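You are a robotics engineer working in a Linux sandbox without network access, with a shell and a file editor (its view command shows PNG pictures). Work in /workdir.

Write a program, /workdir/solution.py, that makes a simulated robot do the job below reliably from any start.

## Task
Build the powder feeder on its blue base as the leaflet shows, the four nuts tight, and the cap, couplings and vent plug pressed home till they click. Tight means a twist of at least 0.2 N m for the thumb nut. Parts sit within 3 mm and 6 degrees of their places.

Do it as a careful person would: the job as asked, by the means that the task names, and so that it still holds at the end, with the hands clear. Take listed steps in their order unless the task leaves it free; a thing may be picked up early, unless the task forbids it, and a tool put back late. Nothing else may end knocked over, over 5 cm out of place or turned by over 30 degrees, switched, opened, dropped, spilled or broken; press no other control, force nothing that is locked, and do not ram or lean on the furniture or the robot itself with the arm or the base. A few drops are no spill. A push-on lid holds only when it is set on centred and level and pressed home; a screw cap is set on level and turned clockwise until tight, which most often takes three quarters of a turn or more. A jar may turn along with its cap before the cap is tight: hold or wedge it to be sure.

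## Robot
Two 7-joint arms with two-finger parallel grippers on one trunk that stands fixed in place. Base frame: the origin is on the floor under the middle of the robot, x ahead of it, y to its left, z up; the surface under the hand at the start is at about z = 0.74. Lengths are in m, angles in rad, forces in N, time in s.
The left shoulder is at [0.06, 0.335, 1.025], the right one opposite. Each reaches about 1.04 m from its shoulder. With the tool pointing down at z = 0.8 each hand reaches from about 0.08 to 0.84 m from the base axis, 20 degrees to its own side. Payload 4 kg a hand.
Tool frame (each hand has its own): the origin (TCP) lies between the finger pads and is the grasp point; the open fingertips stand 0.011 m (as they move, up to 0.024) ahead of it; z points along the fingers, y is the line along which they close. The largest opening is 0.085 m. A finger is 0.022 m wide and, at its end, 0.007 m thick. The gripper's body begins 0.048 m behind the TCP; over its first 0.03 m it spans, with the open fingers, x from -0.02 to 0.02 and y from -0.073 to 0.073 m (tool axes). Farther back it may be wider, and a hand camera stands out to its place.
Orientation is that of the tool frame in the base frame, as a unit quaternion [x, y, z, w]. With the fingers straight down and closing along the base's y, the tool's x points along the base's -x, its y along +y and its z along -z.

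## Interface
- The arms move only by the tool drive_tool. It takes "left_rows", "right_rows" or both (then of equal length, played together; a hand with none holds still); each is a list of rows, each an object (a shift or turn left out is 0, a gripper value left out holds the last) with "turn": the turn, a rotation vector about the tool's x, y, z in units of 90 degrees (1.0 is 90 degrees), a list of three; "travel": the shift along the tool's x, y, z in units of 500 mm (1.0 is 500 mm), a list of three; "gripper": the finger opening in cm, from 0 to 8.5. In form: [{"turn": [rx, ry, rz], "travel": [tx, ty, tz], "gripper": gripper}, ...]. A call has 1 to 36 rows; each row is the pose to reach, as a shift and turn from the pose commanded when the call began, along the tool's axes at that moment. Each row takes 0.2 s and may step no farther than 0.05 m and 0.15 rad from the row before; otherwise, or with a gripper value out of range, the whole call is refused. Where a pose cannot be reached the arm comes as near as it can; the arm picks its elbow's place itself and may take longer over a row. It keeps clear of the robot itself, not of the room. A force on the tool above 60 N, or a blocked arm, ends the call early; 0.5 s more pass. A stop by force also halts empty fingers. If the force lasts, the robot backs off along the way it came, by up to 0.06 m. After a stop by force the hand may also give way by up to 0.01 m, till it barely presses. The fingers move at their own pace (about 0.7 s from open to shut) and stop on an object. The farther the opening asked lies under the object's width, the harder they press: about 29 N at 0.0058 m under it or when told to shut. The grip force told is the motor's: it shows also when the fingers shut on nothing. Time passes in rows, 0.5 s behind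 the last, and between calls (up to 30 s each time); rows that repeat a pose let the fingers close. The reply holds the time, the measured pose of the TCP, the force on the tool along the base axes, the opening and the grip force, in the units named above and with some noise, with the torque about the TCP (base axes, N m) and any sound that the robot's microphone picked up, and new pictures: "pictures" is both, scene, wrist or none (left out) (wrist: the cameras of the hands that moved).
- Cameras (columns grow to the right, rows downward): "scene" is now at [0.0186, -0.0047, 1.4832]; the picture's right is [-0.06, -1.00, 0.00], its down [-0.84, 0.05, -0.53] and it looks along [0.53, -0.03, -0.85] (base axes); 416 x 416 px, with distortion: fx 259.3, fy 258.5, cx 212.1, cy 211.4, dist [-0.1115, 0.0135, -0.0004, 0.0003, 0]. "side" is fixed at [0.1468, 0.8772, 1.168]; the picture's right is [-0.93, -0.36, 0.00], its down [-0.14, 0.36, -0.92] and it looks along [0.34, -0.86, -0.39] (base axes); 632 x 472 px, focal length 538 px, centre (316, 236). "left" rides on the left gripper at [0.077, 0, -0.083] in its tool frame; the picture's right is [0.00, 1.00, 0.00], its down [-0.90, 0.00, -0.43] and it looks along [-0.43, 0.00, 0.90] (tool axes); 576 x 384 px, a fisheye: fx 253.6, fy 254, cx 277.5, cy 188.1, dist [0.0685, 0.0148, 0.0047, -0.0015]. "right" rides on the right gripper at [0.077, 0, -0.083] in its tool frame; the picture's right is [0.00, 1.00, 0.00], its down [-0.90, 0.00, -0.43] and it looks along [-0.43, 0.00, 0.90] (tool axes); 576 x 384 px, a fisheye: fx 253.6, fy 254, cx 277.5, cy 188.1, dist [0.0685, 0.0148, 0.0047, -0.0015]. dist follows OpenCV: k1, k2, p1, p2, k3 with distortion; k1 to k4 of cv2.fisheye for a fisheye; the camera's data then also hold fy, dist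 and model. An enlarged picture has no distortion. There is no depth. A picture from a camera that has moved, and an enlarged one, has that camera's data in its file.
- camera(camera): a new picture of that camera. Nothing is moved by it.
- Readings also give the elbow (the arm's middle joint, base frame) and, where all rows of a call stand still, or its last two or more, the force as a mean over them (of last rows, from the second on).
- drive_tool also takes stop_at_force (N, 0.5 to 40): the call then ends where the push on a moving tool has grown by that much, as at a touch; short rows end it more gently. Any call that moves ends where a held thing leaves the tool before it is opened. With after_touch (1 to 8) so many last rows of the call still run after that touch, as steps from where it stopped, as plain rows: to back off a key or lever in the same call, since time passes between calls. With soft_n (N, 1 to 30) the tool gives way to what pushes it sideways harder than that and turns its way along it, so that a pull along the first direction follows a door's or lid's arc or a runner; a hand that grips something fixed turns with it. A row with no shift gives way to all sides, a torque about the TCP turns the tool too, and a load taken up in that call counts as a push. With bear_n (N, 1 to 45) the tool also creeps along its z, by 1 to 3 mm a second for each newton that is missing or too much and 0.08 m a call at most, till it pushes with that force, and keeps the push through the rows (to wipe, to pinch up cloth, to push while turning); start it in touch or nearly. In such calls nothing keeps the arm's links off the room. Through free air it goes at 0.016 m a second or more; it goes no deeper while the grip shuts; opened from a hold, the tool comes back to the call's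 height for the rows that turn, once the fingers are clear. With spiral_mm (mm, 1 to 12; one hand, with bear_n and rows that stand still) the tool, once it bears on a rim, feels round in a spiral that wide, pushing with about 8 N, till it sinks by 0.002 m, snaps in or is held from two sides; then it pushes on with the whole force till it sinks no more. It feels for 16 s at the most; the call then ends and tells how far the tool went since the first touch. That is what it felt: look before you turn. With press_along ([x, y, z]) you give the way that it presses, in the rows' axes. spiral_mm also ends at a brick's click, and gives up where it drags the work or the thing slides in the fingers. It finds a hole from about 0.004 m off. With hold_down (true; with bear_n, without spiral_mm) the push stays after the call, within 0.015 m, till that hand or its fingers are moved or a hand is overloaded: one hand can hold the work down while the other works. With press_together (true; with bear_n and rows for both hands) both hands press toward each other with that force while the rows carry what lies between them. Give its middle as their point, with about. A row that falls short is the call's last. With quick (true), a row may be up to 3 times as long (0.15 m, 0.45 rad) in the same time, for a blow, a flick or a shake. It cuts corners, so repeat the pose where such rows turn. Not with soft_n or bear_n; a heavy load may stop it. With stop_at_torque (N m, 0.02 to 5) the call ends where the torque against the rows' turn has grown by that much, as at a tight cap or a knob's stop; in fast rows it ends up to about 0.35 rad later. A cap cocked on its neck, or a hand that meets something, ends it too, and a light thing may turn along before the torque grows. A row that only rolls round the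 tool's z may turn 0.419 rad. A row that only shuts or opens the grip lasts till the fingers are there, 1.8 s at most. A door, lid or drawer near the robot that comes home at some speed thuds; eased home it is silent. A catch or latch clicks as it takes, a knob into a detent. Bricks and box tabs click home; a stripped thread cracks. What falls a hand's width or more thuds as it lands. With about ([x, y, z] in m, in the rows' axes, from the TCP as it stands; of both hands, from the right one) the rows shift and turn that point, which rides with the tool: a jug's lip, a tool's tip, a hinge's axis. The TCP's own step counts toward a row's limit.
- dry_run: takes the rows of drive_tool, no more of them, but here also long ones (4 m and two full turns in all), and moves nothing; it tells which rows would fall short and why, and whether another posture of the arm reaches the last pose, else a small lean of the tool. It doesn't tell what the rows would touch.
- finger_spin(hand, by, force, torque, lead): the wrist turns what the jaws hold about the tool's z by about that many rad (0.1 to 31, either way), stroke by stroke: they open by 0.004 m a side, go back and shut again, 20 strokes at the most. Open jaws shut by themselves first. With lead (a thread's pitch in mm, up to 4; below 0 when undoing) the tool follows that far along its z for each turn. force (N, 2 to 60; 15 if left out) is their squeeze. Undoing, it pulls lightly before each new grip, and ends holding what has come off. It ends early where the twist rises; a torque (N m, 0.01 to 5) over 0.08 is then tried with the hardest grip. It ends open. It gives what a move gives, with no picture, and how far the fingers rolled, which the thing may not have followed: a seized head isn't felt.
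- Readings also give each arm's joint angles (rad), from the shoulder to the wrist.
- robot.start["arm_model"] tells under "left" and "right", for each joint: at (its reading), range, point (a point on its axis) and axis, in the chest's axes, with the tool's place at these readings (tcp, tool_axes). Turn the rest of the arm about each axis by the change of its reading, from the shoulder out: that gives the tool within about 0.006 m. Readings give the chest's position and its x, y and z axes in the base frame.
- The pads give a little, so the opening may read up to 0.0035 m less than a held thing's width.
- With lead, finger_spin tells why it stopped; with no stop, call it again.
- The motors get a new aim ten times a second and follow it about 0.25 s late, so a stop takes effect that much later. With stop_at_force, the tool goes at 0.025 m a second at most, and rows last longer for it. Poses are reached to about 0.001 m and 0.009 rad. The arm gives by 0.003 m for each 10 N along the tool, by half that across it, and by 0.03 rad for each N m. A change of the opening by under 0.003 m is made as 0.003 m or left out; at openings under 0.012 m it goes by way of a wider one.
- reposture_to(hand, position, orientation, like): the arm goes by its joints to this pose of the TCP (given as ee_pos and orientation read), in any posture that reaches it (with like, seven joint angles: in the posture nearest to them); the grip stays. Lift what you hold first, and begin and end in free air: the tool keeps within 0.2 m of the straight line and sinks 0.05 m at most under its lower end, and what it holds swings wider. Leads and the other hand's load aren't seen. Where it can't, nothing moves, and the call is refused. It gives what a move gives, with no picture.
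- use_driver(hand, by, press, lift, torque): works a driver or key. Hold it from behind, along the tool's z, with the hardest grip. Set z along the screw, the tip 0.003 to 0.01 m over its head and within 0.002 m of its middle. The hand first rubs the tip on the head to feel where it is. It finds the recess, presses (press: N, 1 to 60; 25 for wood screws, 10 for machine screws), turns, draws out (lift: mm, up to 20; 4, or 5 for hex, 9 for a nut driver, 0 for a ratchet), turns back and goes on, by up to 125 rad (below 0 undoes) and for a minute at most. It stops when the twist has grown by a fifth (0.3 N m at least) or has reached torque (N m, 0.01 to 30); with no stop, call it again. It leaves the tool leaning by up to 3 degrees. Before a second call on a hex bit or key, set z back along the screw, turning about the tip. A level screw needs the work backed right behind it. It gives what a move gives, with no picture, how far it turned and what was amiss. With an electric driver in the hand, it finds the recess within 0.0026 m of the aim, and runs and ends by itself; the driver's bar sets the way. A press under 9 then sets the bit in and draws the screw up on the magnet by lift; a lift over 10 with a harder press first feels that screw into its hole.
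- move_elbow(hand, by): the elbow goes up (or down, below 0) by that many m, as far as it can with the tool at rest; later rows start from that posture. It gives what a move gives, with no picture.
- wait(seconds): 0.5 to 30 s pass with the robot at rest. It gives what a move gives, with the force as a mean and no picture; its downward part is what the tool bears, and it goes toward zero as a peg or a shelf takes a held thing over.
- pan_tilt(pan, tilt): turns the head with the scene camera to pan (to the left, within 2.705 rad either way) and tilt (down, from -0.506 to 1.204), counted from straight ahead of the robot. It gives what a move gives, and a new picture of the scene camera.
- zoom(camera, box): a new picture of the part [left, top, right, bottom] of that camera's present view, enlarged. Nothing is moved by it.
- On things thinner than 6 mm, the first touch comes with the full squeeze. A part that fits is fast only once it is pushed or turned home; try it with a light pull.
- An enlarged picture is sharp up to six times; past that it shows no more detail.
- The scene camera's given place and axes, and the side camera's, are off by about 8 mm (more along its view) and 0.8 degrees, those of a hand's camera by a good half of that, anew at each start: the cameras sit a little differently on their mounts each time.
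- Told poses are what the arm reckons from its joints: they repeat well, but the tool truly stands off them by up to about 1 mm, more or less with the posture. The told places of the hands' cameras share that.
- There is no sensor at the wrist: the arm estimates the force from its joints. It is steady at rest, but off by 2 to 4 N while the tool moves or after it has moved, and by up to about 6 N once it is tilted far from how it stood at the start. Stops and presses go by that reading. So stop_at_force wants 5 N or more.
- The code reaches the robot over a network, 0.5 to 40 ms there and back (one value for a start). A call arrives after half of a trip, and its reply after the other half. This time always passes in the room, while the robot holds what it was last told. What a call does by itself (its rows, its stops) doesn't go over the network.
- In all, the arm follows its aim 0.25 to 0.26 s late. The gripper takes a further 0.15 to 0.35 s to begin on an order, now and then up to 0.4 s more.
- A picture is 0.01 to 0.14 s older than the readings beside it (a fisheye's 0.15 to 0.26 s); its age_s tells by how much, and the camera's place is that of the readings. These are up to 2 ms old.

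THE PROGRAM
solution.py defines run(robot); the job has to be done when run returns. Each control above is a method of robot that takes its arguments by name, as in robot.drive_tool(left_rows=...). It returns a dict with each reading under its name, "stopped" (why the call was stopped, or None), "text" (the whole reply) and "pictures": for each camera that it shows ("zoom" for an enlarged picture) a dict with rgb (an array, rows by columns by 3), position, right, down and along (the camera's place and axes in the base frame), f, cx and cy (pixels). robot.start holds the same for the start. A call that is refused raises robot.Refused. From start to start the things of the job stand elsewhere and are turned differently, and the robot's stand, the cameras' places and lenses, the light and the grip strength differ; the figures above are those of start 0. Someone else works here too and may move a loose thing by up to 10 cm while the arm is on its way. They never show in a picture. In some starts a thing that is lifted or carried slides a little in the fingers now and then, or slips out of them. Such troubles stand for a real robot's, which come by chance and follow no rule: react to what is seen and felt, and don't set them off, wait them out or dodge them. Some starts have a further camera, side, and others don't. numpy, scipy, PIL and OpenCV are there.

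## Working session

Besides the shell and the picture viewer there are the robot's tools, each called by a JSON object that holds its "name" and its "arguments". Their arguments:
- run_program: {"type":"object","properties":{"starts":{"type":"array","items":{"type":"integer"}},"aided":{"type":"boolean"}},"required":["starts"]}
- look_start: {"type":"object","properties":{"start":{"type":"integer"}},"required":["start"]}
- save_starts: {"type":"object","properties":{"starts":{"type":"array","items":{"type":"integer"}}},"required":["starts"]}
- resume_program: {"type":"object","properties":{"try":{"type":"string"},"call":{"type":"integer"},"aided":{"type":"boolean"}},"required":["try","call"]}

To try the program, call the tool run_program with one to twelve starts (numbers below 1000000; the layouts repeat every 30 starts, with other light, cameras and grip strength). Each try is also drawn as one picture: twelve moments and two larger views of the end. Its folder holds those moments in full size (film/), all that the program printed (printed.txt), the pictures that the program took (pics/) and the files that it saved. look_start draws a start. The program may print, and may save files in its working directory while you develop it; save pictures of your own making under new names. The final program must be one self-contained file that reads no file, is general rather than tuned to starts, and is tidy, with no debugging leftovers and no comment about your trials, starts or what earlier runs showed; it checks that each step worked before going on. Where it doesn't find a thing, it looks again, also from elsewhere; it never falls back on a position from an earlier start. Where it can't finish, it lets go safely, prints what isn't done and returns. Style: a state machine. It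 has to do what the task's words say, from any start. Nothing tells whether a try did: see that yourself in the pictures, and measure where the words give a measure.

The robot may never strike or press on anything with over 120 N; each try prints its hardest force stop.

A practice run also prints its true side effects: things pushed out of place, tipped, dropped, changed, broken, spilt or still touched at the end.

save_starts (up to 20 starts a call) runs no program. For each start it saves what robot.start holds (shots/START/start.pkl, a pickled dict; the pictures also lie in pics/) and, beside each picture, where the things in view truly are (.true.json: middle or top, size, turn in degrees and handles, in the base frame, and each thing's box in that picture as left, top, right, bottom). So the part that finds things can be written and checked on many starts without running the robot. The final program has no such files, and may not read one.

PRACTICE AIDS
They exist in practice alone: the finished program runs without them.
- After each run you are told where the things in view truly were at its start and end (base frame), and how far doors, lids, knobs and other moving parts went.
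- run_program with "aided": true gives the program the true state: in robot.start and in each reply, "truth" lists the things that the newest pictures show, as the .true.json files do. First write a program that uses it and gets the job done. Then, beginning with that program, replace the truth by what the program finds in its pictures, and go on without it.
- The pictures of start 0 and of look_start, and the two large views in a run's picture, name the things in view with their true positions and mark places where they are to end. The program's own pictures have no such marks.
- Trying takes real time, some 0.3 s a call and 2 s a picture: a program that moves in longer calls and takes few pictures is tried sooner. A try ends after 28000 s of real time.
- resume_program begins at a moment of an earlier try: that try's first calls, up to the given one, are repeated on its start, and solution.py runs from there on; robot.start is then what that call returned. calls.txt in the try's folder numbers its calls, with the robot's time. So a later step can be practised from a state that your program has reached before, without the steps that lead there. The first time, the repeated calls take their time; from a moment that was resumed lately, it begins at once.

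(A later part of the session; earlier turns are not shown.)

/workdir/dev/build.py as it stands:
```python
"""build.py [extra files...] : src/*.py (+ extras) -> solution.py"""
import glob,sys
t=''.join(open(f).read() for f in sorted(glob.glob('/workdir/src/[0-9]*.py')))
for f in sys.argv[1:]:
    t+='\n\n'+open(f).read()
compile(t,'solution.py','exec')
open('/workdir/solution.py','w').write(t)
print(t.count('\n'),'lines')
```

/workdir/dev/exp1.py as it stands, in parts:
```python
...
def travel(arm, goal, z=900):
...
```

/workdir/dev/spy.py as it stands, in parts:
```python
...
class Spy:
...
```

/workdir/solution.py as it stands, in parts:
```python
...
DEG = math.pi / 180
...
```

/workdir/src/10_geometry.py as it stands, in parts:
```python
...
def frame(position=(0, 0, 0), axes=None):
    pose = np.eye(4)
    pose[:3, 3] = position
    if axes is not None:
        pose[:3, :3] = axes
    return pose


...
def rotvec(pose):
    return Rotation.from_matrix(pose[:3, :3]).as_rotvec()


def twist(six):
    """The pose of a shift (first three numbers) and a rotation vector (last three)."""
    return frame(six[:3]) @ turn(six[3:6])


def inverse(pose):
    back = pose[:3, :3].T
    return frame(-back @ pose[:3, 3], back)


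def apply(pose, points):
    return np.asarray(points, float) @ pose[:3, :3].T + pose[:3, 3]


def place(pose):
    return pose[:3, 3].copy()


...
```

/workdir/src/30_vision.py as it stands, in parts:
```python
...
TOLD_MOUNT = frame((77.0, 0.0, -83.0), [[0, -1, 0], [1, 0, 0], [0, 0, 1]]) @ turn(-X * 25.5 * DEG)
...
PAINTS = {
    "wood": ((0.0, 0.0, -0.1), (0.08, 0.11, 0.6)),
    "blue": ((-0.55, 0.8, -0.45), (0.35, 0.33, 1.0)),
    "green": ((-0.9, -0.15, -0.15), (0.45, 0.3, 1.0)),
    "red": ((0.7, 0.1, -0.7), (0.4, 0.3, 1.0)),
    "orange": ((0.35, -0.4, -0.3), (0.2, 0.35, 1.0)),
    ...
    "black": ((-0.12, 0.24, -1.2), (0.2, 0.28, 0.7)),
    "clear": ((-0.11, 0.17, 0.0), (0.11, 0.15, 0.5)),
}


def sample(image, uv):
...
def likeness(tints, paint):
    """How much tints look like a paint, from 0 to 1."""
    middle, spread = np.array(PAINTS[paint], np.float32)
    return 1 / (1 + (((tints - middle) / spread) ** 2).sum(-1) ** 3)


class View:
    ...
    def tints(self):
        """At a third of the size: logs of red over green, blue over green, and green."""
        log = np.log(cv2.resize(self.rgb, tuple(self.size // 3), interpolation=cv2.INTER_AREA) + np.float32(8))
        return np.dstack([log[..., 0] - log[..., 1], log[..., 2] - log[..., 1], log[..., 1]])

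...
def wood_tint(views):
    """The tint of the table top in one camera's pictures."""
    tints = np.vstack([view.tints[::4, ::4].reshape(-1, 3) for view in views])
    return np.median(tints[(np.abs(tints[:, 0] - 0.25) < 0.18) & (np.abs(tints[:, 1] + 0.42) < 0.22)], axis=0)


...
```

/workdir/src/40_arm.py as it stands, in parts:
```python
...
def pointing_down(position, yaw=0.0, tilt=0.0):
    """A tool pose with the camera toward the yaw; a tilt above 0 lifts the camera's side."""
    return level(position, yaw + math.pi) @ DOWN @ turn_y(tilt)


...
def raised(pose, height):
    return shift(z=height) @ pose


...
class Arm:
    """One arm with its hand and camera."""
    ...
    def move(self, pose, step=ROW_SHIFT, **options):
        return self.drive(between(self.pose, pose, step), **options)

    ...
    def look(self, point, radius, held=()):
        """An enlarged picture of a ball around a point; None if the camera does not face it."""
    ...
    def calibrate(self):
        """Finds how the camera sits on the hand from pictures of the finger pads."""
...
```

View /tmp/m.png

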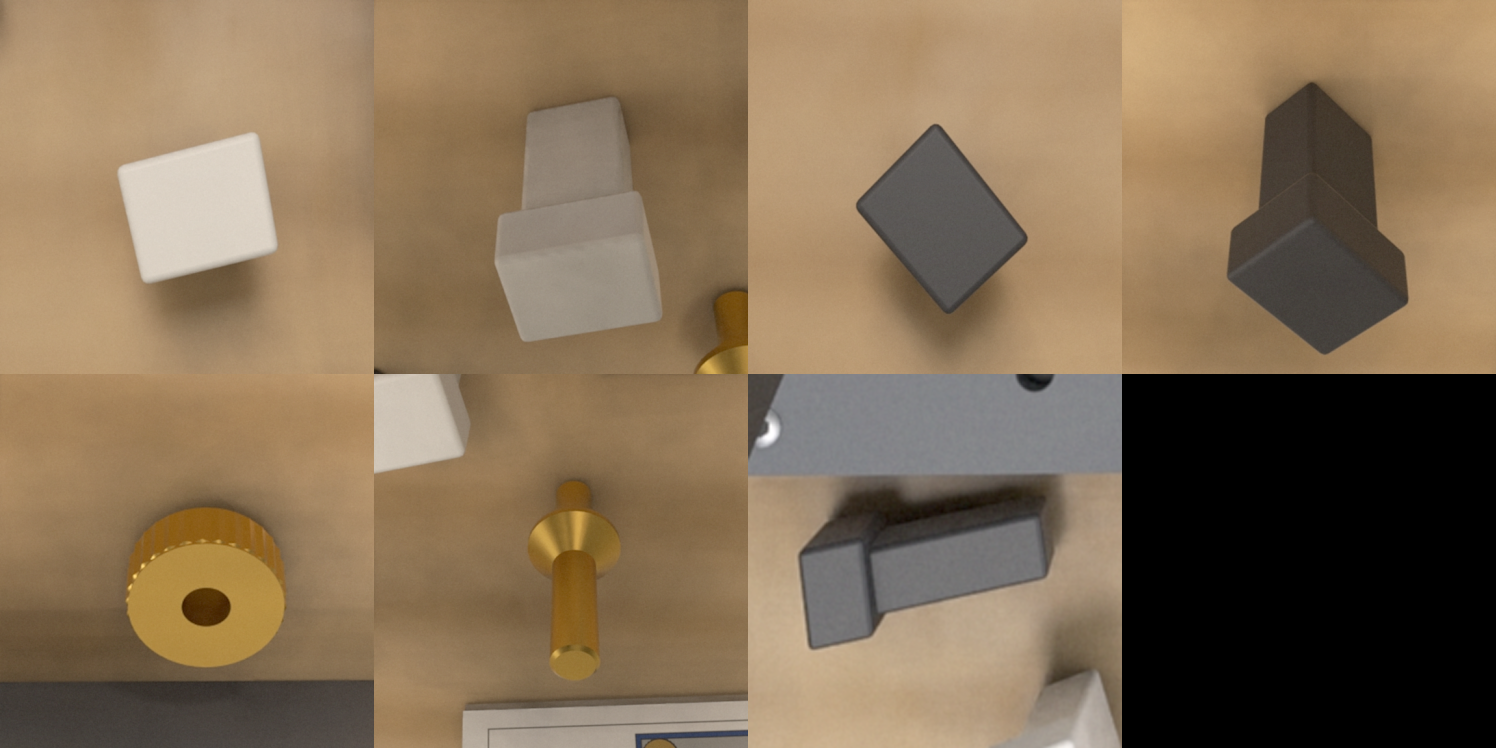

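```bash
cd /workdir && python - <<'EOF'
p='src/30_vision.py'; t=open(p).read()
t=t.replace('''    middle, spread = np.array(PAINTS[paint], np.float32)
    return 1 / (1 + (((tints - middle) / spread) ** 2).sum(-1) ** 3)
''','''    middle, spread = np.array(PAINTS[paint], np.float32)
    alike = 1 / (1 + (((tints[..., :3] - middle) / spread) ** 2).sum(-1) ** 3)
    return np.maximum(alike, tints[..., 3]) if paint in SHINY else alike
''')
t=t.replace('''(0.11, 0.15, 0.5)),
}
''','''(0.11, 0.15, 0.5)),
}
SHINY = ("brass", "metal", "white", "clear")
''')
t=t.replace('''"""At a third of the size: logs of red over green, blue over green, and green."""
        log = np.log(cv2.resize(self.rgb, tuple(self.size // 3), interpolation=cv2.INTER_AREA) + np.float32(8))
        return np.dstack([log[..., 0] - log[..., 1], log[..., 2] - log[..., 1], log[..., 1]])''','''"""At a third of the size: logs of red over green, blue over green and green; and glare."""
        small = cv2.resize(self.rgb, tuple(self.size // 3), interpolation=cv2.INTER_AREA)
        red, green, blue = np.moveaxis(np.log(small + np.float32(8)), 2, 0)
        return np.dstack([red - green, blue - green, green, small[..., :2].min(2) > 238])''')
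t=t.replace("view.tints[::4, ::4].reshape(-1, 3)","view.tints[::4, ::4].reshape(-1, 4)")
t=t.replace('''    return np.median(tints[(np.abs(tints[:, 0] - 0.25) < 0.18) & (np.abs(tints[:, 1] + 0.42) < 0.22)], axis=0)''','''    wooden = (np.abs(tints[:, 0] - 0.25) < 0.18) & (np.abs(tints[:, 1] + 0.42) < 0.22) & (tints[:, 3] == 0)
    return np.median(tints[wooden], axis=0)''')
open(p,'w').write(t)
EOF
cat > dev/exp3_run.py <<'EOF'
def camera_at(eye, yaw, tilt):
    tool = pointing_down((0,0,0), yaw, tilt)
    return frame(np.array(eye, float) - apply(tool, place(TOLD_MOUNT))) @ tool
def run(robot):
    robot = Spy(robot)
    L, R = Arm(robot, 'left'), Arm(robot, 'right')
    out = {'views': [], 'calib': {}, 'errs': []}
    for a in (L, R):
        s = a.calibrate(); out['calib'][a.side] = a.mount, s
        log('calib', s, place(a.mount), rotvec(a.mount @ inverse(TOLD_MOUNT))/DEG)
    park = lambda a: travel(a, pointing_down((330, a.outward*520, 1050), 0), z=1040)
    park(L)
    rng = np.random.default_rng(int(1e4*abs(robot.start['left_ee_pos'][0]+robot.start['right_ee_pos'][1])))
    for a, ys in ((R, (-430, -140)), (L, (470, 160))):
        for x, y, tilt in ((430, ys[0], 10), (430, ys[1], 10), (640, ys[1], 28), (640, ys[0], 28)):
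            travel(a, camera_at((x, y, 1145), 0, tilt*DEG), z=1000)
            for dx in ((-130, 85) if x < 500 else (45, 255)):
                for dy in (-100, 100):
                    v = a.look(np.array([x+dx, y+dy, 740.]), 140)
                    if v is not None:
                        v.side = a.side; out['views'].append(v.__dict__ | {'riders': [], 'opening': a.opening})
        for k, gain in enumerate(rng.permutation([0, .5, 1.0])):
            g = pointing_down((rng.uniform(400, 520), a.outward*rng.uniform(-80, 80), 900), rng.uniform(-1, 1))
            travel(a, raised(g, 30), z=930); E = []; prev = raised(g, 30)
            E.append(place(a.pose)-place(prev))
            for h in (15, 10, 6, 3, -8):
                goal = raised(g, h); d = inverse(a.pose) @ prev
                a.pose = a.pose @ twist((1-gain)*np.r_[place(d), rotvec(d)])
                a.move(goal, step=3 if h < 0 else 45); prev = goal; E.append(place(a.pose)-place(goal))
            out['errs'].append((gain, np.array(E)))
        park(a)
    r = robot.robot.dry_run(right_rows=[{'travel': [0.2, 0, 0]}, {'travel': [1.6, 0, 0], 'turn': [0, 0, 1.0]}]); log(r)
    r = robot.robot.dry_run(right_rows=[{'travel': [0.2, 0, 0]}, {'travel': [.2, 0, 0], 'turn': [0, 0, 1.0]}]); log(r)
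    log(R.reply['text'])
    pickle.dump(out, open('survey.pkl', 'wb'))
    log('END')
EOF
python dev/build.py dev/spy.py dev/exp1.py dev/exp3_run.py
```

```text
1347 lines
```

{"name": "run_program", "arguments": {"starts": [10,11,13,14,15,16,17,18,19,20,22,23]}}

```text
start 10: the program ran to its end; ended at 104 s after 116 calls; force stops 0; side effects: none; picture: runs/016_start10/film.png
truly, at the start (base frame, m): feeder drive base middle [0.611, 0.042, 0.793], turned -92.0 degrees; glide ring middle [0.579, 0.445, 0.745], turned -105.0 degrees; metering disc middle [0.459, 0.413, 0.749], turned 71.0 degrees; chamber ring middle [0.695, 0.273, 0.766], turned -83.0 degrees; chamber cover middle [0.457, 0.255, 0.756], turned -107.0 degrees; white spreader shoe middle [0.77, 0.111, 0.767], turned 69.0 degrees; black suction shoe middle [0.474, -0.25, 0.767], turned -75.0 degrees; hopper funnel middle [0.783, -0.064, 0.768], turned 113.0 degrees; stirrer cone middle [0.419, -0.205, 0.776], turned -24.0 degrees; sight tube middle [0.694, 0.446, 0.768], turned -109.0 degrees; powder sieve middle [0.566, -0.207, 0.75], turned -168.0 degrees; hopper lid middle [0.824, -0.291, 0.75], turned -143.0 degrees; red hub cap middle [0.402, 0.05, 0.747], turned 44.0 degrees; thumb nut middle [0.452, -0.366, 0.747], turned -83.0 degrees; thumb nut middle [0.528, -0.083, 0.747], turned -18.0 degrees; thumb nut middle [0.505, -0.167, 0.747], turned -178.0 degrees
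truly, at the end (base frame, m): feeder drive base middle [0.611, 0.042, 0.793], turned -92.0 degrees; glide ring middle [0.579, 0.445, 0.745], turned -105.0 degrees; metering disc middle [0.459, 0.413, 0.749], turned 71.0 degrees; chamber ring middle [0.695, 0.273, 0.766], turned -83.0 degrees; chamber cover middle [0.457, 0.255, 0.756], turned -107.0 degrees; white spreader shoe middle [0.77, 0.111, 0.767], turned 69.0 degrees; black suction shoe middle [0.474, -0.25, 0.767], turned -75.0 degrees; hopper funnel middle [0.783, -0.064, 0.768], turned 113.0 degrees; stirrer cone middle [0.419, -0.205, 0.776], turned -24.0 degrees; sight tube middle [0.694, 0.446, 0.768], turned -109.0 degrees; powder sieve middle [0.566, -0.207, 0.75], turned -168.0 degrees; hopper lid middle [0.824, -0.291, 0.75], turned -143.0 degrees; red hub cap middle [0.402, 0.05, 0.747], turned 44.0 degrees; thumb nut middle [0.452, -0.366, 0.747], turned -83.0 degrees; thumb nut middle [0.528, -0.083, 0.747], turned -18.0 degrees; thumb nut middle [0.505, -0.167, 0.747], turned -178.0 degrees

start 11: the program ran to its end; ended at 110 s after 121 calls; force stops 0; side effects: none; picture: runs/016_start11/film.png
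truly, at the start (base frame, m): feeder drive base middle [0.484, -0.057, 0.793], turned 101.0 degrees; glide ring middle [0.52, 0.344, 0.745], turned -74.0 degrees; metering disc middle [0.293, 0.259, 0.749], turned 32.0 degrees; chamber ring middle [0.544, 0.19, 0.766], turned -80.0 degrees; chamber cover middle [0.293, 0.073, 0.756], turned -92.0 degrees; white spreader shoe middle [0.628, -0.334, 0.767], turned -77.0 degrees; black suction shoe middle [0.544, -0.476, 0.767], turned -117.0 degrees; hopper funnel middle [0.31, -0.483, 0.768], turned -179.0 degrees; stirrer cone middle [0.262, -0.12, 0.776], turned 133.0 degrees; sight tube middle [0.364, 0.402, 0.768], turned -51.0 degrees; powder sieve middle [0.631, -0.196, 0.75], turned 167.0 degrees; hopper lid middle [0.715, -0.357, 0.75], turned 53.0 degrees; red hub cap middle [0.603, 0.077, 0.747], turned -89.0 degrees; thumb nut middle [0.303, -0.385, 0.747], turned -13.0 degrees; thumb nut middle [0.373, -0.33, 0.747], turned 143.0 degrees; thumb nut middle [0.335, -0.067, 0.747], turned 118.0 degrees
truly, at the end (base frame, m): feeder drive base middle [0.484, -0.057, 0.793], turned 101.0 degrees; glide ring middle [0.52, 0.344, 0.745], turned -74.0 degrees; metering disc middle [0.293, 0.259, 0.749], turned 32.0 degrees; chamber ring middle [0.544, 0.19, 0.766], turned -80.0 degrees; chamber cover middle [0.293, 0.073, 0.756], turned -92.0 degrees; white spreader shoe middle [0.628, -0.334, 0.767], turned -77.0 degrees; black suction shoe middle [0.544, -0.476, 0.767], turned -117.0 degrees; hopper funnel middle [0.31, -0.483, 0.768], turned -179.0 degrees; stirrer cone middle [0.262, -0.12, 0.776], turned 133.0 degrees; sight tube middle [0.364, 0.402, 0.768], turned -51.0 degrees; powder sieve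 middle [0.631, -0.196, 0.75], turned 167.0 degrees; hopper lid middle [0.715, -0.357, 0.75], turned 53.0 degrees; red hub cap middle [0.603, 0.077, 0.747], turned -89.0 degrees; thumb nut middle [0.303, -0.385, 0.747], turned -13.0 degrees; thumb nut middle [0.373, -0.33, 0.747], turned 143.0 degrees; thumb nut middle [0.335, -0.067, 0.747], turned 118.0 degrees

start 13: the program ran to its end; ended at 105 s after 118 calls; force stops 0; side effects: none; picture: runs/016_start13/film.png
truly, at the start (base frame, m): feeder drive base middle [0.504, 0.006, 0.793], turned -172.0 degrees; glide ring middle [0.333, 0.422, 0.745], turned 44.0 degrees; metering disc middle [0.317, 0.1, 0.749], turned -85.0 degrees; chamber ring middle [0.501, 0.237, 0.766], turned -86.0 degrees; chamber cover middle [0.346, 0.259, 0.756], turned -83.0 degrees; white spreader shoe middle [0.365, -0.22, 0.767], turned -115.0 degrees; black suction shoe middle [0.421, -0.205, 0.767], turned -103.0 degrees; hopper funnel middle [0.68, 0.034, 0.768], turned -18.0 degrees; stirrer cone middle [0.505, 0.122, 0.776], turned 178.0 degrees; sight tube middle [0.618, 0.456, 0.768], turned -118.0 degrees; powder sieve middle [0.294, -0.409, 0.75], turned 170.0 degrees; hopper lid middle [0.393, -0.333, 0.75], turned -74.0 degrees; red hub cap middle [0.673, -0.291, 0.747], turned 150.0 degrees; thumb nut middle [0.373, -0.081, 0.747], turned -99.0 degrees; thumb nut middle [0.313, -0.128, 0.747], turned 177.0 degrees; thumb nut middle [0.391, -0.401, 0.747], turned 106.0 degrees
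truly, at the end (base frame, m): feeder drive base middle [0.504, 0.006, 0.793], turned -172.0 degrees; glide ring middle [0.333, 0.422, 0.745], turned 44.0 degrees; metering disc middle [0.317, 0.1, 0.749], turned -85.0 degrees; chamber ring middle [0.501, 0.237, 0.766], turned -86.0 degrees; chamber cover middle [0.346, 0.259, 0.756], turned -83.0 degrees; white spreader shoe middle [0.365, -0.22, 0.767], turned -115.0 degrees; black suction shoe middle [0.421, -0.205, 0.767], turned -103.0 degrees; hopper funnel middle [0.68, 0.034, 0.768], turned -18.0 degrees; stirrer cone middle [0.505, 0.122, 0.776], turned 178.0 degrees; sight tube middle [0.618, 0.456, 0.768], turned -118.0 degrees; powder sieve middle [0.294, -0.409, 0.75], turned 170.0 degrees; hopper lid middle [0.393, -0.333, 0.75], turned -74.0 degrees; red hub cap middle [0.673, -0.291, 0.747], turned 150.0 degrees; thumb nut middle [0.373, -0.081, 0.747], turned -99.0 degrees; thumb nut middle [0.313, -0.128, 0.747], turned 177.0 degrees; thumb nut middle [0.391, -0.401, 0.747], turned 106.0 degrees

start 14: the program ran to its end; ended at 106 s after 117 calls; force stops 0; side effects: none; picture: runs/016_start14/film.png
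truly, at the start (base frame, m): feeder drive base middle [0.643, 0.094, 0.793], turned 96.0 degrees; glide ring middle [0.779, 0.444, 0.745], turned 168.0 degrees; metering disc middle [0.583, 0.49, 0.749], turned 28.0 degrees; chamber ring middle [0.663, 0.279, 0.766], turned -95.0 degrees; chamber cover middle [0.477, 0.298, 0.756], turned 175.0 degrees; white spreader shoe middle [0.82, -0.187, 0.767], turned 76.0 degrees; black suction shoe middle [0.59, -0.058, 0.767], turned -28.0 degrees; hopper funnel middle [0.801, -0.096, 0.768], turned -110.0 degrees; stirrer cone middle [0.643, -0.325, 0.776], turned 5.0 degrees; sight tube middle [0.688, 0.446, 0.768], turned 94.0 degrees; powder sieve middle [0.483, 0.09, 0.75], turned -138.0 degrees; hopper lid middle [0.582, -0.159, 0.75], turned 88.0 degrees; red hub cap middle [0.489, 0.022, 0.747], turned 166.0 degrees; thumb nut middle [0.497, -0.239, 0.747], turned -45.0 degrees; thumb nut middle [0.466, -0.05, 0.747], turned -61.0 degrees; thumb nut middle [0.503, -0.334, 0.747], turned -171.0 degrees
truly, at the end (base frame, m): feeder drive base middle [0.643, 0.094, 0.793], turned 96.0 degrees; glide ring middle [0.779, 0.444, 0.745], turned 168.0 degrees; metering disc middle [0.583, 0.49, 0.749], turned 28.0 degrees; chamber ring middle [0.663, 0.279, 0.766], turned -95.0 degrees; chamber cover middle [0.477, 0.298, 0.756], turned 175.0 degrees; white spreader shoe middle [0.82, -0.187, 0.767], turned 76.0 degrees; black suction shoe middle [0.59, -0.058, 0.767], turned -28.0 degrees; hopper funnel middle [0.801, -0.096, 0.768], turned -110.0 degrees; stirrer cone middle [0.643, -0.325, 0.776], turned 5.0 degrees; sight tube middle [0.688, 0.446, 0.768], turned 94.0 degrees; powder sieve middle [0.483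, 0.09, 0.75], turned -138.0 degrees; hopper lid middle [0.582, -0.159, 0.75], turned 88.0 degrees; red hub cap middle [0.489, 0.022, 0.747], turned 166.0 degrees; thumb nut middle [0.497, -0.239, 0.747], turned -45.0 degrees; thumb nut middle [0.466, -0.05, 0.747], turned -61.0 degrees; thumb nut middle [0.503, -0.334, 0.747], turned -171.0 degrees

start 15: the program ran to its end; ended at 103 s after 116 calls; force stops 0; side effects: none; picture: runs/016_start15/film.png
truly, at the start (base frame, m): feeder drive base middle [0.497, -0.001, 0.793], turned -95.0 degrees; glide ring middle [0.461, 0.401, 0.745], turned 86.0 degrees; metering disc middle [0.299, 0.47, 0.749], turned -30.0 degrees; chamber ring middle [0.528, 0.237, 0.766], turned 179.0 degrees; chamber cover middle [0.339, 0.227, 0.756], turned 0.0 degrees; white spreader shoe middle [0.329, -0.104, 0.767], turned -85.0 degrees; black suction shoe middle [0.403, -0.322, 0.767], turned 158.0 degrees; hopper funnel middle [0.653, -0.268, 0.768], turned 32.0 degrees; stirrer cone middle [0.671, 0.073, 0.776], turned 67.0 degrees; sight tube middle [0.43, 0.496, 0.768], turned 116.0 degrees; powder sieve middle [0.326, -0.291, 0.75], turned 91.0 degrees; hopper lid middle [0.716, 0.003, 0.75], turned -65.0 degrees; red hub cap middle [0.322, -0.182, 0.747], turned -53.0 degrees; thumb nut middle [0.326, 0.051, 0.747], turned 114.0 degrees; thumb nut middle [0.384, 0.055, 0.747], turned -102.0 degrees; thumb nut middle [0.275, -0.398, 0.747], turned 173.0 degrees
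truly, at the end (base frame, m): feeder drive base middle [0.497, -0.001, 0.793], turned -95.0 degrees; glide ring middle [0.461, 0.401, 0.745], turned 86.0 degrees; metering disc middle [0.299, 0.47, 0.749], turned -30.0 degrees; chamber ring middle [0.528, 0.237, 0.766], turned 179.0 degrees; chamber cover middle [0.339, 0.227, 0.756], turned 0.0 degrees; white spreader shoe middle [0.329, -0.104, 0.767], turned -85.0 degrees; black suction shoe middle [0.403, -0.322, 0.767], turned 158.0 degrees; hopper funnel middle [0.653, -0.268, 0.768], turned 32.0 degrees; stirrer cone middle [0.671, 0.073, 0.776], turned 67.0 degrees; sight tube middle [0.43, 0.496, 0.768], turned 116.0 degrees; powder sieve middle [0.326, -0.291, 0.75], turned 91.0 degrees; hopper lid middle [0.716, 0.003, 0.75], turned -65.0 degrees; red hub cap middle [0.322, -0.182, 0.747], turned -53.0 degrees; thumb nut middle [0.326, 0.051, 0.747], turned 114.0 degrees; thumb nut middle [0.384, 0.055, 0.747], turned -102.0 degrees; thumb nut middle [0.275, -0.398, 0.747], turned 173.0 degrees

start 16: the program ran to its end; ended at 109 s after 118 calls; force stops 0; side effects: none; picture: runs/016_start16/film.png
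truly, at the start (base frame, m): feeder drive base middle [0.46, 0.055, 0.793], turned 116.0 degrees; glide ring middle [0.507, 0.496, 0.745], turned -114.0 degrees; metering disc middle [0.399, 0.544, 0.749], turned -43.0 degrees; chamber ring middle [0.634, 0.356, 0.766], turned 31.0 degrees; chamber cover middle [0.402, 0.316, 0.756], turned -97.0 degrees; white spreader shoe middle [0.523, -0.32, 0.767], turned -168.0 degrees; black suction shoe middle [0.793, -0.209, 0.767], turned 77.0 degrees; hopper funnel middle [0.681, -0.086, 0.768], turned -5.0 degrees; stirrer cone middle [0.615, 0.093, 0.776], turned 81.0 degrees; sight tube middle [0.58, 0.498, 0.768], turned 176.0 degrees; powder sieve middle [0.584, -0.357, 0.75], turned -91.0 degrees; hopper lid middle [0.424, -0.324, 0.75], turned -145.0 degrees; red hub cap middle [0.697, -0.326, 0.747], turned -109.0 degrees; thumb nut middle [0.375, -0.109, 0.747], turned 132.0 degrees; thumb nut middle [0.432, -0.227, 0.747], turned -2.0 degrees; thumb nut middle [0.436, -0.143, 0.747], turned -64.0 degrees
truly, at the end (base frame, m): feeder drive base middle [0.46, 0.055, 0.793], turned 116.0 degrees; glide ring middle [0.507, 0.496, 0.745], turned -114.0 degrees; metering disc middle [0.399, 0.544, 0.749], turned -43.0 degrees; chamber ring middle [0.634, 0.356, 0.766], turned 31.0 degrees; chamber cover middle [0.402, 0.316, 0.756], turned -97.0 degrees; white spreader shoe middle [0.523, -0.32, 0.767], turned -168.0 degrees; black suction shoe middle [0.793, -0.209, 0.767], turned 77.0 degrees; hopper funnel middle [0.681, -0.086, 0.768], turned -5.0 degrees; stirrer cone middle [0.615, 0.093, 0.776], turned 81.0 degrees; sight tube middle [0.58, 0.498, 0.768], turned 176.0 degrees; powder sieve middle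 [0.584, -0.357, 0.75], turned -91.0 degrees; hopper lid middle [0.424, -0.324, 0.75], turned -145.0 degrees; red hub cap middle [0.697, -0.326, 0.747], turned -109.0 degrees; thumb nut middle [0.375, -0.109, 0.747], turned 132.0 degrees; thumb nut middle [0.432, -0.227, 0.747], turned -2.0 degrees; thumb nut middle [0.436, -0.143, 0.747], turned -64.0 degrees

start 17: the program ran to its end; ended at 104 s after 118 calls; force stops 0; side effects: none; picture: runs/016_start17/film.png
truly, at the start (base frame, m): feeder drive base middle [0.659, 0.064, 0.793], turned -19.0 degrees; glide ring middle [0.463, 0.42, 0.745], turned -180.0 degrees; metering disc middle [0.429, 0.535, 0.749], turned 120.0 degrees; chamber ring middle [0.623, 0.319, 0.766], turned -85.0 degrees; chamber cover middle [0.412, 0.231, 0.756], turned -179.0 degrees; white spreader shoe middle [0.427, 0.054, 0.767], turned 66.0 degrees; black suction shoe middle [0.45, -0.35, 0.767], turned 59.0 degrees; hopper funnel middle [0.526, -0.179, 0.768], turned -163.0 degrees; stirrer cone middle [0.45, -0.107, 0.776], turned -97.0 degrees; sight tube middle [0.559, 0.582, 0.768], turned 172.0 degrees; powder sieve middle [0.672, -0.342, 0.75], turned 62.0 degrees; hopper lid middle [0.359, -0.192, 0.75], turned 170.0 degrees; red hub cap middle [0.797, -0.205, 0.747], turned 62.0 degrees; thumb nut middle [0.338, -0.316, 0.747], turned 29.0 degrees; thumb nut middle [0.728, -0.099, 0.747], turned 31.0 degrees; thumb nut middle [0.502, 0.005, 0.747], turned 90.0 degrees
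truly, at the end (base frame, m): feeder drive base middle [0.659, 0.064, 0.793], turned -19.0 degrees; glide ring middle [0.463, 0.42, 0.745], turned -180.0 degrees; metering disc middle [0.429, 0.535, 0.749], turned 120.0 degrees; chamber ring middle [0.623, 0.319, 0.766], turned -85.0 degrees; chamber cover middle [0.412, 0.231, 0.756], turned -179.0 degrees; white spreader shoe middle [0.427, 0.054, 0.767], turned 66.0 degrees; black suction shoe middle [0.45, -0.35, 0.767], turned 59.0 degrees; hopper funnel middle [0.526, -0.179, 0.768], turned -163.0 degrees; stirrer cone middle [0.45, -0.107, 0.776], turned -97.0 degrees; sight tube middle [0.559, 0.582, 0.768], turned 172.0 degrees; powder sieve middle [0.672, -0.342, 0.75], turned 62.0 degrees; hopper lid middle [0.359, -0.192, 0.75], turned 170.0 degrees; red hub cap middle [0.797, -0.205, 0.747], turned 62.0 degrees; thumb nut middle [0.338, -0.316, 0.747], turned 29.0 degrees; thumb nut middle [0.728, -0.099, 0.747], turned 31.0 degrees; thumb nut middle [0.502, 0.005, 0.747], turned 90.0 degrees

start 18: the program ran to its end; ended at 108 s after 115 calls; force stops 0; side effects: none; picture: runs/016_start18/film.png
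truly, at the start (base frame, m): feeder drive base middle [0.602, -0.048, 0.793], turned -81.0 degrees; glide ring middle [0.698, 0.343, 0.745], turned -33.0 degrees; metering disc middle [0.439, 0.375, 0.749], turned -109.0 degrees; chamber ring middle [0.669, 0.132, 0.766], turned 82.0 degrees; chamber cover middle [0.467, 0.203, 0.756], turned -86.0 degrees; white spreader shoe middle [0.762, -0.124, 0.767], turned 84.0 degrees; black suction shoe middle [0.784, -0.176, 0.767], turned 78.0 degrees; hopper funnel middle [0.438, 0.062, 0.768], turned -11.0 degrees; stirrer cone middle [0.42, -0.02, 0.776], turned 153.0 degrees; sight tube middle [0.696, 0.268, 0.768], turned -173.0 degrees; powder sieve middle [0.804, -0.288, 0.75], turned 25.0 degrees; hopper lid middle [0.435, -0.244, 0.75], turned -116.0 degrees; red hub cap middle [0.376, -0.029, 0.747], turned -99.0 degrees; thumb nut middle [0.517, -0.2, 0.747], turned -90.0 degrees; thumb nut middle [0.508, -0.394, 0.747], turned 44.0 degrees; thumb nut middle [0.431, -0.167, 0.747], turned -149.0 degrees
truly, at the end (base frame, m): feeder drive base middle [0.602, -0.048, 0.793], turned -81.0 degrees; glide ring middle [0.698, 0.343, 0.745], turned -33.0 degrees; metering disc middle [0.439, 0.375, 0.749], turned -109.0 degrees; chamber ring middle [0.669, 0.132, 0.766], turned 82.0 degrees; chamber cover middle [0.467, 0.203, 0.756], turned -86.0 degrees; white spreader shoe middle [0.762, -0.124, 0.767], turned 84.0 degrees; black suction shoe middle [0.784, -0.176, 0.767], turned 78.0 degrees; hopper funnel middle [0.438, 0.062, 0.768], turned -11.0 degrees; stirrer cone middle [0.42, -0.02, 0.776], turned 153.0 degrees; sight tube middle [0.696, 0.268, 0.768], turned -173.0 degrees; powder sieve middle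 [0.804, -0.288, 0.75], turned 25.0 degrees; hopper lid middle [0.435, -0.244, 0.75], turned -116.0 degrees; red hub cap middle [0.376, -0.029, 0.747], turned -99.0 degrees; thumb nut middle [0.517, -0.2, 0.747], turned -90.0 degrees; thumb nut middle [0.508, -0.394, 0.747], turned 44.0 degrees; thumb nut middle [0.431, -0.167, 0.747], turned -149.0 degrees

start 19: the program ran to its end; ended at 107 s after 116 calls; force stops 0; side effects: none; picture: runs/016_start19/film.png
truly, at the start (base frame, m): feeder drive base middle [0.366, 0.022, 0.793], turned 93.0 degrees; glide ring middle [0.627, 0.427, 0.745], turned -136.0 degrees; metering disc middle [0.414, 0.39, 0.749], turned 86.0 degrees; chamber ring middle [0.612, 0.22, 0.766], turned -20.0 degrees; chamber cover middle [0.412, 0.23, 0.756], turned -77.0 degrees; white spreader shoe middle [0.624, -0.113, 0.767], turned 114.0 degrees; black suction shoe middle [0.451, -0.333, 0.767], turned 47.0 degrees; hopper funnel middle [0.495, 0.071, 0.768], turned 83.0 degrees; stirrer cone middle [0.653, 0.004, 0.776], turned 108.0 degrees; sight tube middle [0.487, 0.502, 0.768], turned 127.0 degrees; powder sieve middle [0.361, -0.19, 0.75], turned 71.0 degrees; hopper lid middle [0.362, -0.414, 0.75], turned 26.0 degrees; red hub cap middle [0.441, -0.151, 0.747], turned -112.0 degrees; thumb nut middle [0.562, 0.043, 0.747], turned 88.0 degrees; thumb nut middle [0.296, -0.119, 0.747], turned -21.0 degrees; thumb nut middle [0.695, -0.244, 0.747], turned -151.0 degrees
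truly, at the end (base frame, m): feeder drive base middle [0.366, 0.022, 0.793], turned 93.0 degrees; glide ring middle [0.627, 0.427, 0.745], turned -136.0 degrees; metering disc middle [0.414, 0.39, 0.749], turned 86.0 degrees; chamber ring middle [0.612, 0.22, 0.766], turned -20.0 degrees; chamber cover middle [0.412, 0.23, 0.756], turned -77.0 degrees; white spreader shoe middle [0.624, -0.113, 0.767], turned 114.0 degrees; black suction shoe middle [0.451, -0.333, 0.767], turned 47.0 degrees; hopper funnel middle [0.495, 0.071, 0.768], turned 83.0 degrees; stirrer cone middle [0.653, 0.004, 0.776], turned 108.0 degrees; sight tube middle [0.487, 0.502, 0.768], turned 127.0 degrees; powder sieve middle [0.361, -0.19, 0.75], turned 71.0 degrees; hopper lid middle [0.362, -0.414, 0.75], turned 26.0 degrees; red hub cap middle [0.441, -0.151, 0.747], turned -112.0 degrees; thumb nut middle [0.562, 0.043, 0.747], turned 88.0 degrees; thumb nut middle [0.296, -0.119, 0.747], turned -21.0 degrees; thumb nut middle [0.695, -0.244, 0.747], turned -151.0 degrees

start 20: the program ran to its end; ended at 101 s after 117 calls; force stops 0; side effects: none; picture: runs/016_start20/film.png
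truly, at the start (base frame, m): feeder drive base middle [0.464, 0.129, 0.793], turned -83.0 degrees; glide ring middle [0.531, 0.47, 0.745], turned -39.0 degrees; metering disc middle [0.536, 0.637, 0.749], turned -172.0 degrees; chamber ring middle [0.587, 0.316, 0.766], turned -94.0 degrees; chamber cover middle [0.383, 0.415, 0.756], turned -164.0 degrees; white spreader shoe middle [0.628, 0.041, 0.767], turned 27.0 degrees; black suction shoe middle [0.295, 0.057, 0.767], turned 4.0 degrees; hopper funnel middle [0.723, -0.064, 0.768], turned -48.0 degrees; stirrer cone middle [0.593, 0.159, 0.776], turned -99.0 degrees; sight tube middle [0.427, 0.587, 0.768], turned 51.0 degrees; powder sieve middle [0.348, -0.3, 0.75], turned 156.0 degrees; hopper lid middle [0.419, -0.188, 0.75], turned 6.0 degrees; red hub cap middle [0.627, 0.111, 0.747], turned 173.0 degrees; thumb nut middle [0.409, -0.03, 0.747], turned -18.0 degrees; thumb nut middle [0.356, -0.013, 0.747], turned -119.0 degrees; thumb nut middle [0.429, -0.119, 0.747], turned -140.0 degrees
truly, at the end (base frame, m): feeder drive base middle [0.464, 0.129, 0.793], turned -83.0 degrees; glide ring middle [0.531, 0.47, 0.745], turned -39.0 degrees; metering disc middle [0.536, 0.637, 0.749], turned -172.0 degrees; chamber ring middle [0.587, 0.316, 0.766], turned -94.0 degrees; chamber cover middle [0.383, 0.415, 0.756], turned -164.0 degrees; white spreader shoe middle [0.628, 0.041, 0.767], turned 27.0 degrees; black suction shoe middle [0.295, 0.057, 0.767], turned 4.0 degrees; hopper funnel middle [0.723, -0.064, 0.768], turned -48.0 degrees; stirrer cone middle [0.593, 0.159, 0.776], turned -99.0 degrees; sight tube middle [0.427, 0.587, 0.768], turned 51.0 degrees; powder sieve middle [0.348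, -0.3, 0.75], turned 156.0 degrees; hopper lid middle [0.419, -0.188, 0.75], turned 6.0 degrees; red hub cap middle [0.627, 0.111, 0.747], turned 173.0 degrees; thumb nut middle [0.409, -0.03, 0.747], turned -18.0 degrees; thumb nut middle [0.356, -0.013, 0.747], turned -119.0 degrees; thumb nut middle [0.429, -0.119, 0.747], turned -140.0 degrees

start 22: the program ran to its end; ended at 107 s after 120 calls; force stops 0; side effects: none; picture: runs/016_start22/film.png
truly, at the start (base frame, m): feeder drive base middle [0.632, 0.131, 0.793], turned -89.0 degrees; glide ring middle [0.504, 0.256, 0.745], turned 78.0 degrees; metering disc middle [0.568, 0.547, 0.749], turned -78.0 degrees; chamber ring middle [0.652, 0.348, 0.766], turned 11.0 degrees; chamber cover middle [0.497, 0.384, 0.756], turned -90.0 degrees; white spreader shoe middle [0.774, -0.056, 0.767], turned 170.0 degrees; black suction shoe middle [0.774, -0.232, 0.767], turned 44.0 degrees; hopper funnel middle [0.464, -0.06, 0.768], turned 165.0 degrees; stirrer cone middle [0.449, -0.125, 0.776], turned -100.0 degrees; sight tube middle [0.706, 0.473, 0.768], turned 173.0 degrees; powder sieve middle [0.587, -0.138, 0.75], turned 128.0 degrees; hopper lid middle [0.688, -0.32, 0.75], turned 87.0 degrees; red hub cap middle [0.838, -0.029, 0.747], turned -162.0 degrees; thumb nut middle [0.568, -0.351, 0.747], turned 101.0 degrees; thumb nut middle [0.419, -0.214, 0.747], turned 41.0 degrees; thumb nut middle [0.613, 0.007, 0.747], turned 14.0 degrees
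truly, at the end (base frame, m): feeder drive base middle [0.632, 0.131, 0.793], turned -89.0 degrees; glide ring middle [0.504, 0.256, 0.745], turned 78.0 degrees; metering disc middle [0.568, 0.547, 0.749], turned -78.0 degrees; chamber ring middle [0.652, 0.348, 0.766], turned 11.0 degrees; chamber cover middle [0.497, 0.384, 0.756], turned -90.0 degrees; white spreader shoe middle [0.774, -0.056, 0.767], turned 170.0 degrees; black suction shoe middle [0.774, -0.232, 0.767], turned 44.0 degrees; hopper funnel middle [0.464, -0.06, 0.768], turned 165.0 degrees; stirrer cone middle [0.449, -0.125, 0.776], turned -100.0 degrees; sight tube middle [0.706, 0.473, 0.768], turned 173.0 degrees; powder sieve middle [0.587, -0.138, 0.75], turned 128.0 degrees; hopper lid middle [0.688, -0.32, 0.75], turned 87.0 degrees; red hub cap middle [0.838, -0.029, 0.747], turned -162.0 degrees; thumb nut middle [0.568, -0.351, 0.747], turned 101.0 degrees; thumb nut middle [0.419, -0.214, 0.747], turned 41.0 degrees; thumb nut middle [0.613, 0.007, 0.747], turned 14.0 degrees

start 23: the program ran to its end; ended at 109 s after 117 calls; force stops 0; side effects: none; picture: runs/016_start23/film.png
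truly, at the start (base frame, m): feeder drive base middle [0.536, 0.035, 0.793], turned -101.0 degrees; glide ring middle [0.587, 0.524, 0.745], turned -49.0 degrees; metering disc middle [0.365, 0.471, 0.749], turned 120.0 degrees; chamber ring middle [0.548, 0.314, 0.766], turned 171.0 degrees; chamber cover middle [0.36, 0.254, 0.756], turned 35.0 degrees; white spreader shoe middle [0.309, -0.381, 0.767], turned -88.0 degrees; black suction shoe middle [0.487, -0.366, 0.767], turned 152.0 degrees; hopper funnel middle [0.693, -0.199, 0.768], turned -36.0 degrees; stirrer cone middle [0.366, -0.154, 0.776], turned -87.0 degrees; sight tube middle [0.561, 0.438, 0.768], turned 54.0 degrees; powder sieve middle [0.691, -0.374, 0.75], turned -69.0 degrees; hopper lid middle [0.399, -0.336, 0.75], turned 147.0 degrees; red hub cap middle [0.56, 0.198, 0.747], turned -77.0 degrees; thumb nut middle [0.458, -0.24, 0.747], turned -3.0 degrees; thumb nut middle [0.317, -0.184, 0.747], turned -50.0 degrees; thumb nut middle [0.33, -0.002, 0.747], turned -32.0 degrees
truly, at the end (base frame, m): feeder drive base middle [0.536, 0.035, 0.793], turned -101.0 degrees; glide ring middle [0.587, 0.524, 0.745], turned -49.0 degrees; metering disc middle [0.365, 0.471, 0.749], turned 120.0 degrees; chamber ring middle [0.548, 0.314, 0.766], turned 171.0 degrees; chamber cover middle [0.36, 0.254, 0.756], turned 35.0 degrees; white spreader shoe middle [0.309, -0.381, 0.767], turned -88.0 degrees; black suction shoe middle [0.487, -0.366, 0.767], turned 152.0 degrees; hopper funnel middle [0.693, -0.199, 0.768], turned -36.0 degrees; stirrer cone middle [0.366, -0.154, 0.776], turned -87.0 degrees; sight tube middle [0.561, 0.438, 0.768], turned 54.0 degrees; powder sieve middle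 [0.691, -0.374, 0.75], turned -69.0 degrees; hopper lid middle [0.399, -0.336, 0.75], turned 147.0 degrees; red hub cap middle [0.56, 0.198, 0.747], turned -77.0 degrees; thumb nut middle [0.458, -0.24, 0.747], turned -3.0 degrees; thumb nut middle [0.317, -0.184, 0.747], turned -50.0 degrees; thumb nut middle [0.33, -0.002, 0.747], turned -32.0 degrees
```

```bash
cd /workdir; tail -32 runs/016_start10/log.txt | cut -c1-900; grep -h calib runs/016*/log.txt | cut -d' ' -f4- | cut -c1-5 | tr '\n' ' '; python - <<'EOF'
import pickle,glob,numpy as np
np.set_printoptions(precision=2,suppress=True)
R={}
for f in glob.glob('/workdir/runs/016*/survey.pkl'):
    for g,E in pickle.load(open(f,'rb'))['errs']: R.setdefault(g,[]).append(E)
print()
for g in sorted(R):
    E=np.array(R[g]); l=np.linalg.norm(E[...,:2],axis=2)
    print(g,'lat rms',np.sqrt((l**2).mean(0)),'max',l.max(0),'z mean',E[...,2].mean(0),'z sd',E[...,2].std(0))
print(np.array(R[0.0])[:5,:,:2].reshape(5,-1))
EOF
```

```text
108 96s   drive l n1  [491.7 -35.7 915.1] F [ 1.3 -1.7  1.5] w84.8 g0 j [ 1.23  1.23 -1.1 ] 
109 96s   drive l n1  [491.5 -34.9 908.9] F [-0.2 -1.5  0.4] w84.8 g0 j [ 1.24  1.22 -1.11] 
110 97s   drive l n1  [491.8 -35.6 906.2] F [-0.9 -0.7  1.1] w84.8 g0 j [ 1.25  1.21 -1.11] 
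111 98s   drive l n1  [491.4 -35.1 903.2] F [-0.7 -0.4  0.6] w84.8 g0 j [ 1.25  1.2  -1.11] 
112 99s   drive l n4  [491.6 -35.4 891.8] F [0.  0.4 1.1] w84.8 g0 j [ 1.27  1.17 -1.1 ] 
113 103s   drive l n18  [ 327.   519.4 1051.6] F [-0.2 -1.6  1. ] w84.8 g0 j [1.78 1.3  0.61] 
114 104s   drive l n1  [ 329.9  519.5 1049.4] F [-0.7 -1.3  1.1] w84.8 g0 j [1.78 1.29 0.61] 
114 104s travel miss 1.2 pred [467.91   1.32   0.36] roll 0.607
114 104s {'stopped': None, 'text': 'right hand would fall short: row 2 (row 2: joint 4, 6 at its end (1 is at the shoulder); short by 0.444 m and 0.995 rad; no clear posture reaches the last pose from here)', 'right hand would fall short': 'row 2 (row 2: joint 4, 6 at its end (1 is at the shoulder); short by 0.444 m and 0.995 rad; no clear posture reaches the last pose from here)', 'pictures': {}}
114 104s {'stopped': None, 'text': 'every row is in reach', 'every row is in reach': '', 'pictures': {}}
114 104s time: 65.4
left_ee_pos: [0.3295, 0.5195, 1.0497]
left_orientation: [1.0, -0.001, 0.001, 0.002]
left_wrist_force: [0.4, 1.1, -0.2]
left_ft_torque: [-0.3, 0.15, 0.02]
left_grip_width: 0.0848
left_grasp_force: 0.1
left_joint angles: [-0.449, 0.059, 0.183, 1.787, -0.016, 1.295, 0.637]
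left_elbow: [0.081, 0.346, 1.445]
right_ee_pos: [0.3302, -0.5196, 1.0498]
right_orientation: [1.0, -0.001, 0.002, 0.002]
right_wrist_force: [0.5, -2.4, 0.4]
right_ft_torque: [0.35, 0.07, -0.04]
right_grip_width: 0.0848
right_grasp_force: 0.0
right_joint angles: [-1.246, 0.101, -0.691, 1.766, 0.068, 1.293, 0.538]
right_elbow: [0.0659, -0.369, 1.4441]
right joints allow a turn about the tool's z of: [3.665, -3.665]
chest position: [-0.0, -0.0001, 1.0247]
chest axes: [[1.0, 0.0, 0.0], [0.0, 1.0, 0.0], [0.0, 0.0, 1.0]]
head pan, tilt: [0.108, 1.004]
114 104s END
0.939 0.811 0.866 0.915 0.721 0.816 0.910 0.825 0.846 0.902 0.869 0.805 0.944 0.946 0.961 0.937 0.901 0.895 0.725 0.934 0.865 0.855 0.616 0.829 
0.0 lat rms [0.61 0.66 0.59 0.56 0.52 0.56] max [1.19 1.29 1.04 0.93 0.89 1.16] z mean [0.25 0.1  0.1  0.03 0.17 0.04] z sd [0.46 0.49 0.47 0.43 0.44 0.41]
0.5 lat rms [0.68 0.46 0.45 0.44 0.45 0.37] max [1.25 0.78 1.05 0.83 1.07 0.61] z mean [ 0.01 -0.09 -0.04 -0.06  0.06 -0.07] z sd [0.49 0.46 0.35 0.36 0.35 0.33]
1.0 lat rms [0.62 0.68 0.77 0.69 0.58 0.61] max [1.13 1.09 1.18 1.32 0.87 0.96] z mean [ 0.15 -0.09 -0.02  0.09 -0.03 -0.03] z sd [0.45 0.52 0.45 0.49 0.48 0.43]
[[ 0.35  0.69  0.85 -0.01 -0.25 -0.01  0.05  0.29  0.55  0.29  0.45 -0.41]
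 [ 0.38 -0.07 -0.12  0.33 -0.12  0.13  0.08  0.13  0.48 -0.17  0.08  0.83]
 [-0.   -0.16  0.2  -0.16  0.2  -0.26  0.2   0.14  0.4   0.04  0.1   0.24]
 [-0.32  0.07 -0.12 -0.03  0.18 -0.13 -0.02 -0.13  0.08 -0.13 -0.02 -0.33]
 [-0.72 -0.29 -0.62  0.31 -0.52  0.31 -0.52  0.41 -0.22  0.61 -0.32  0.21]]
```

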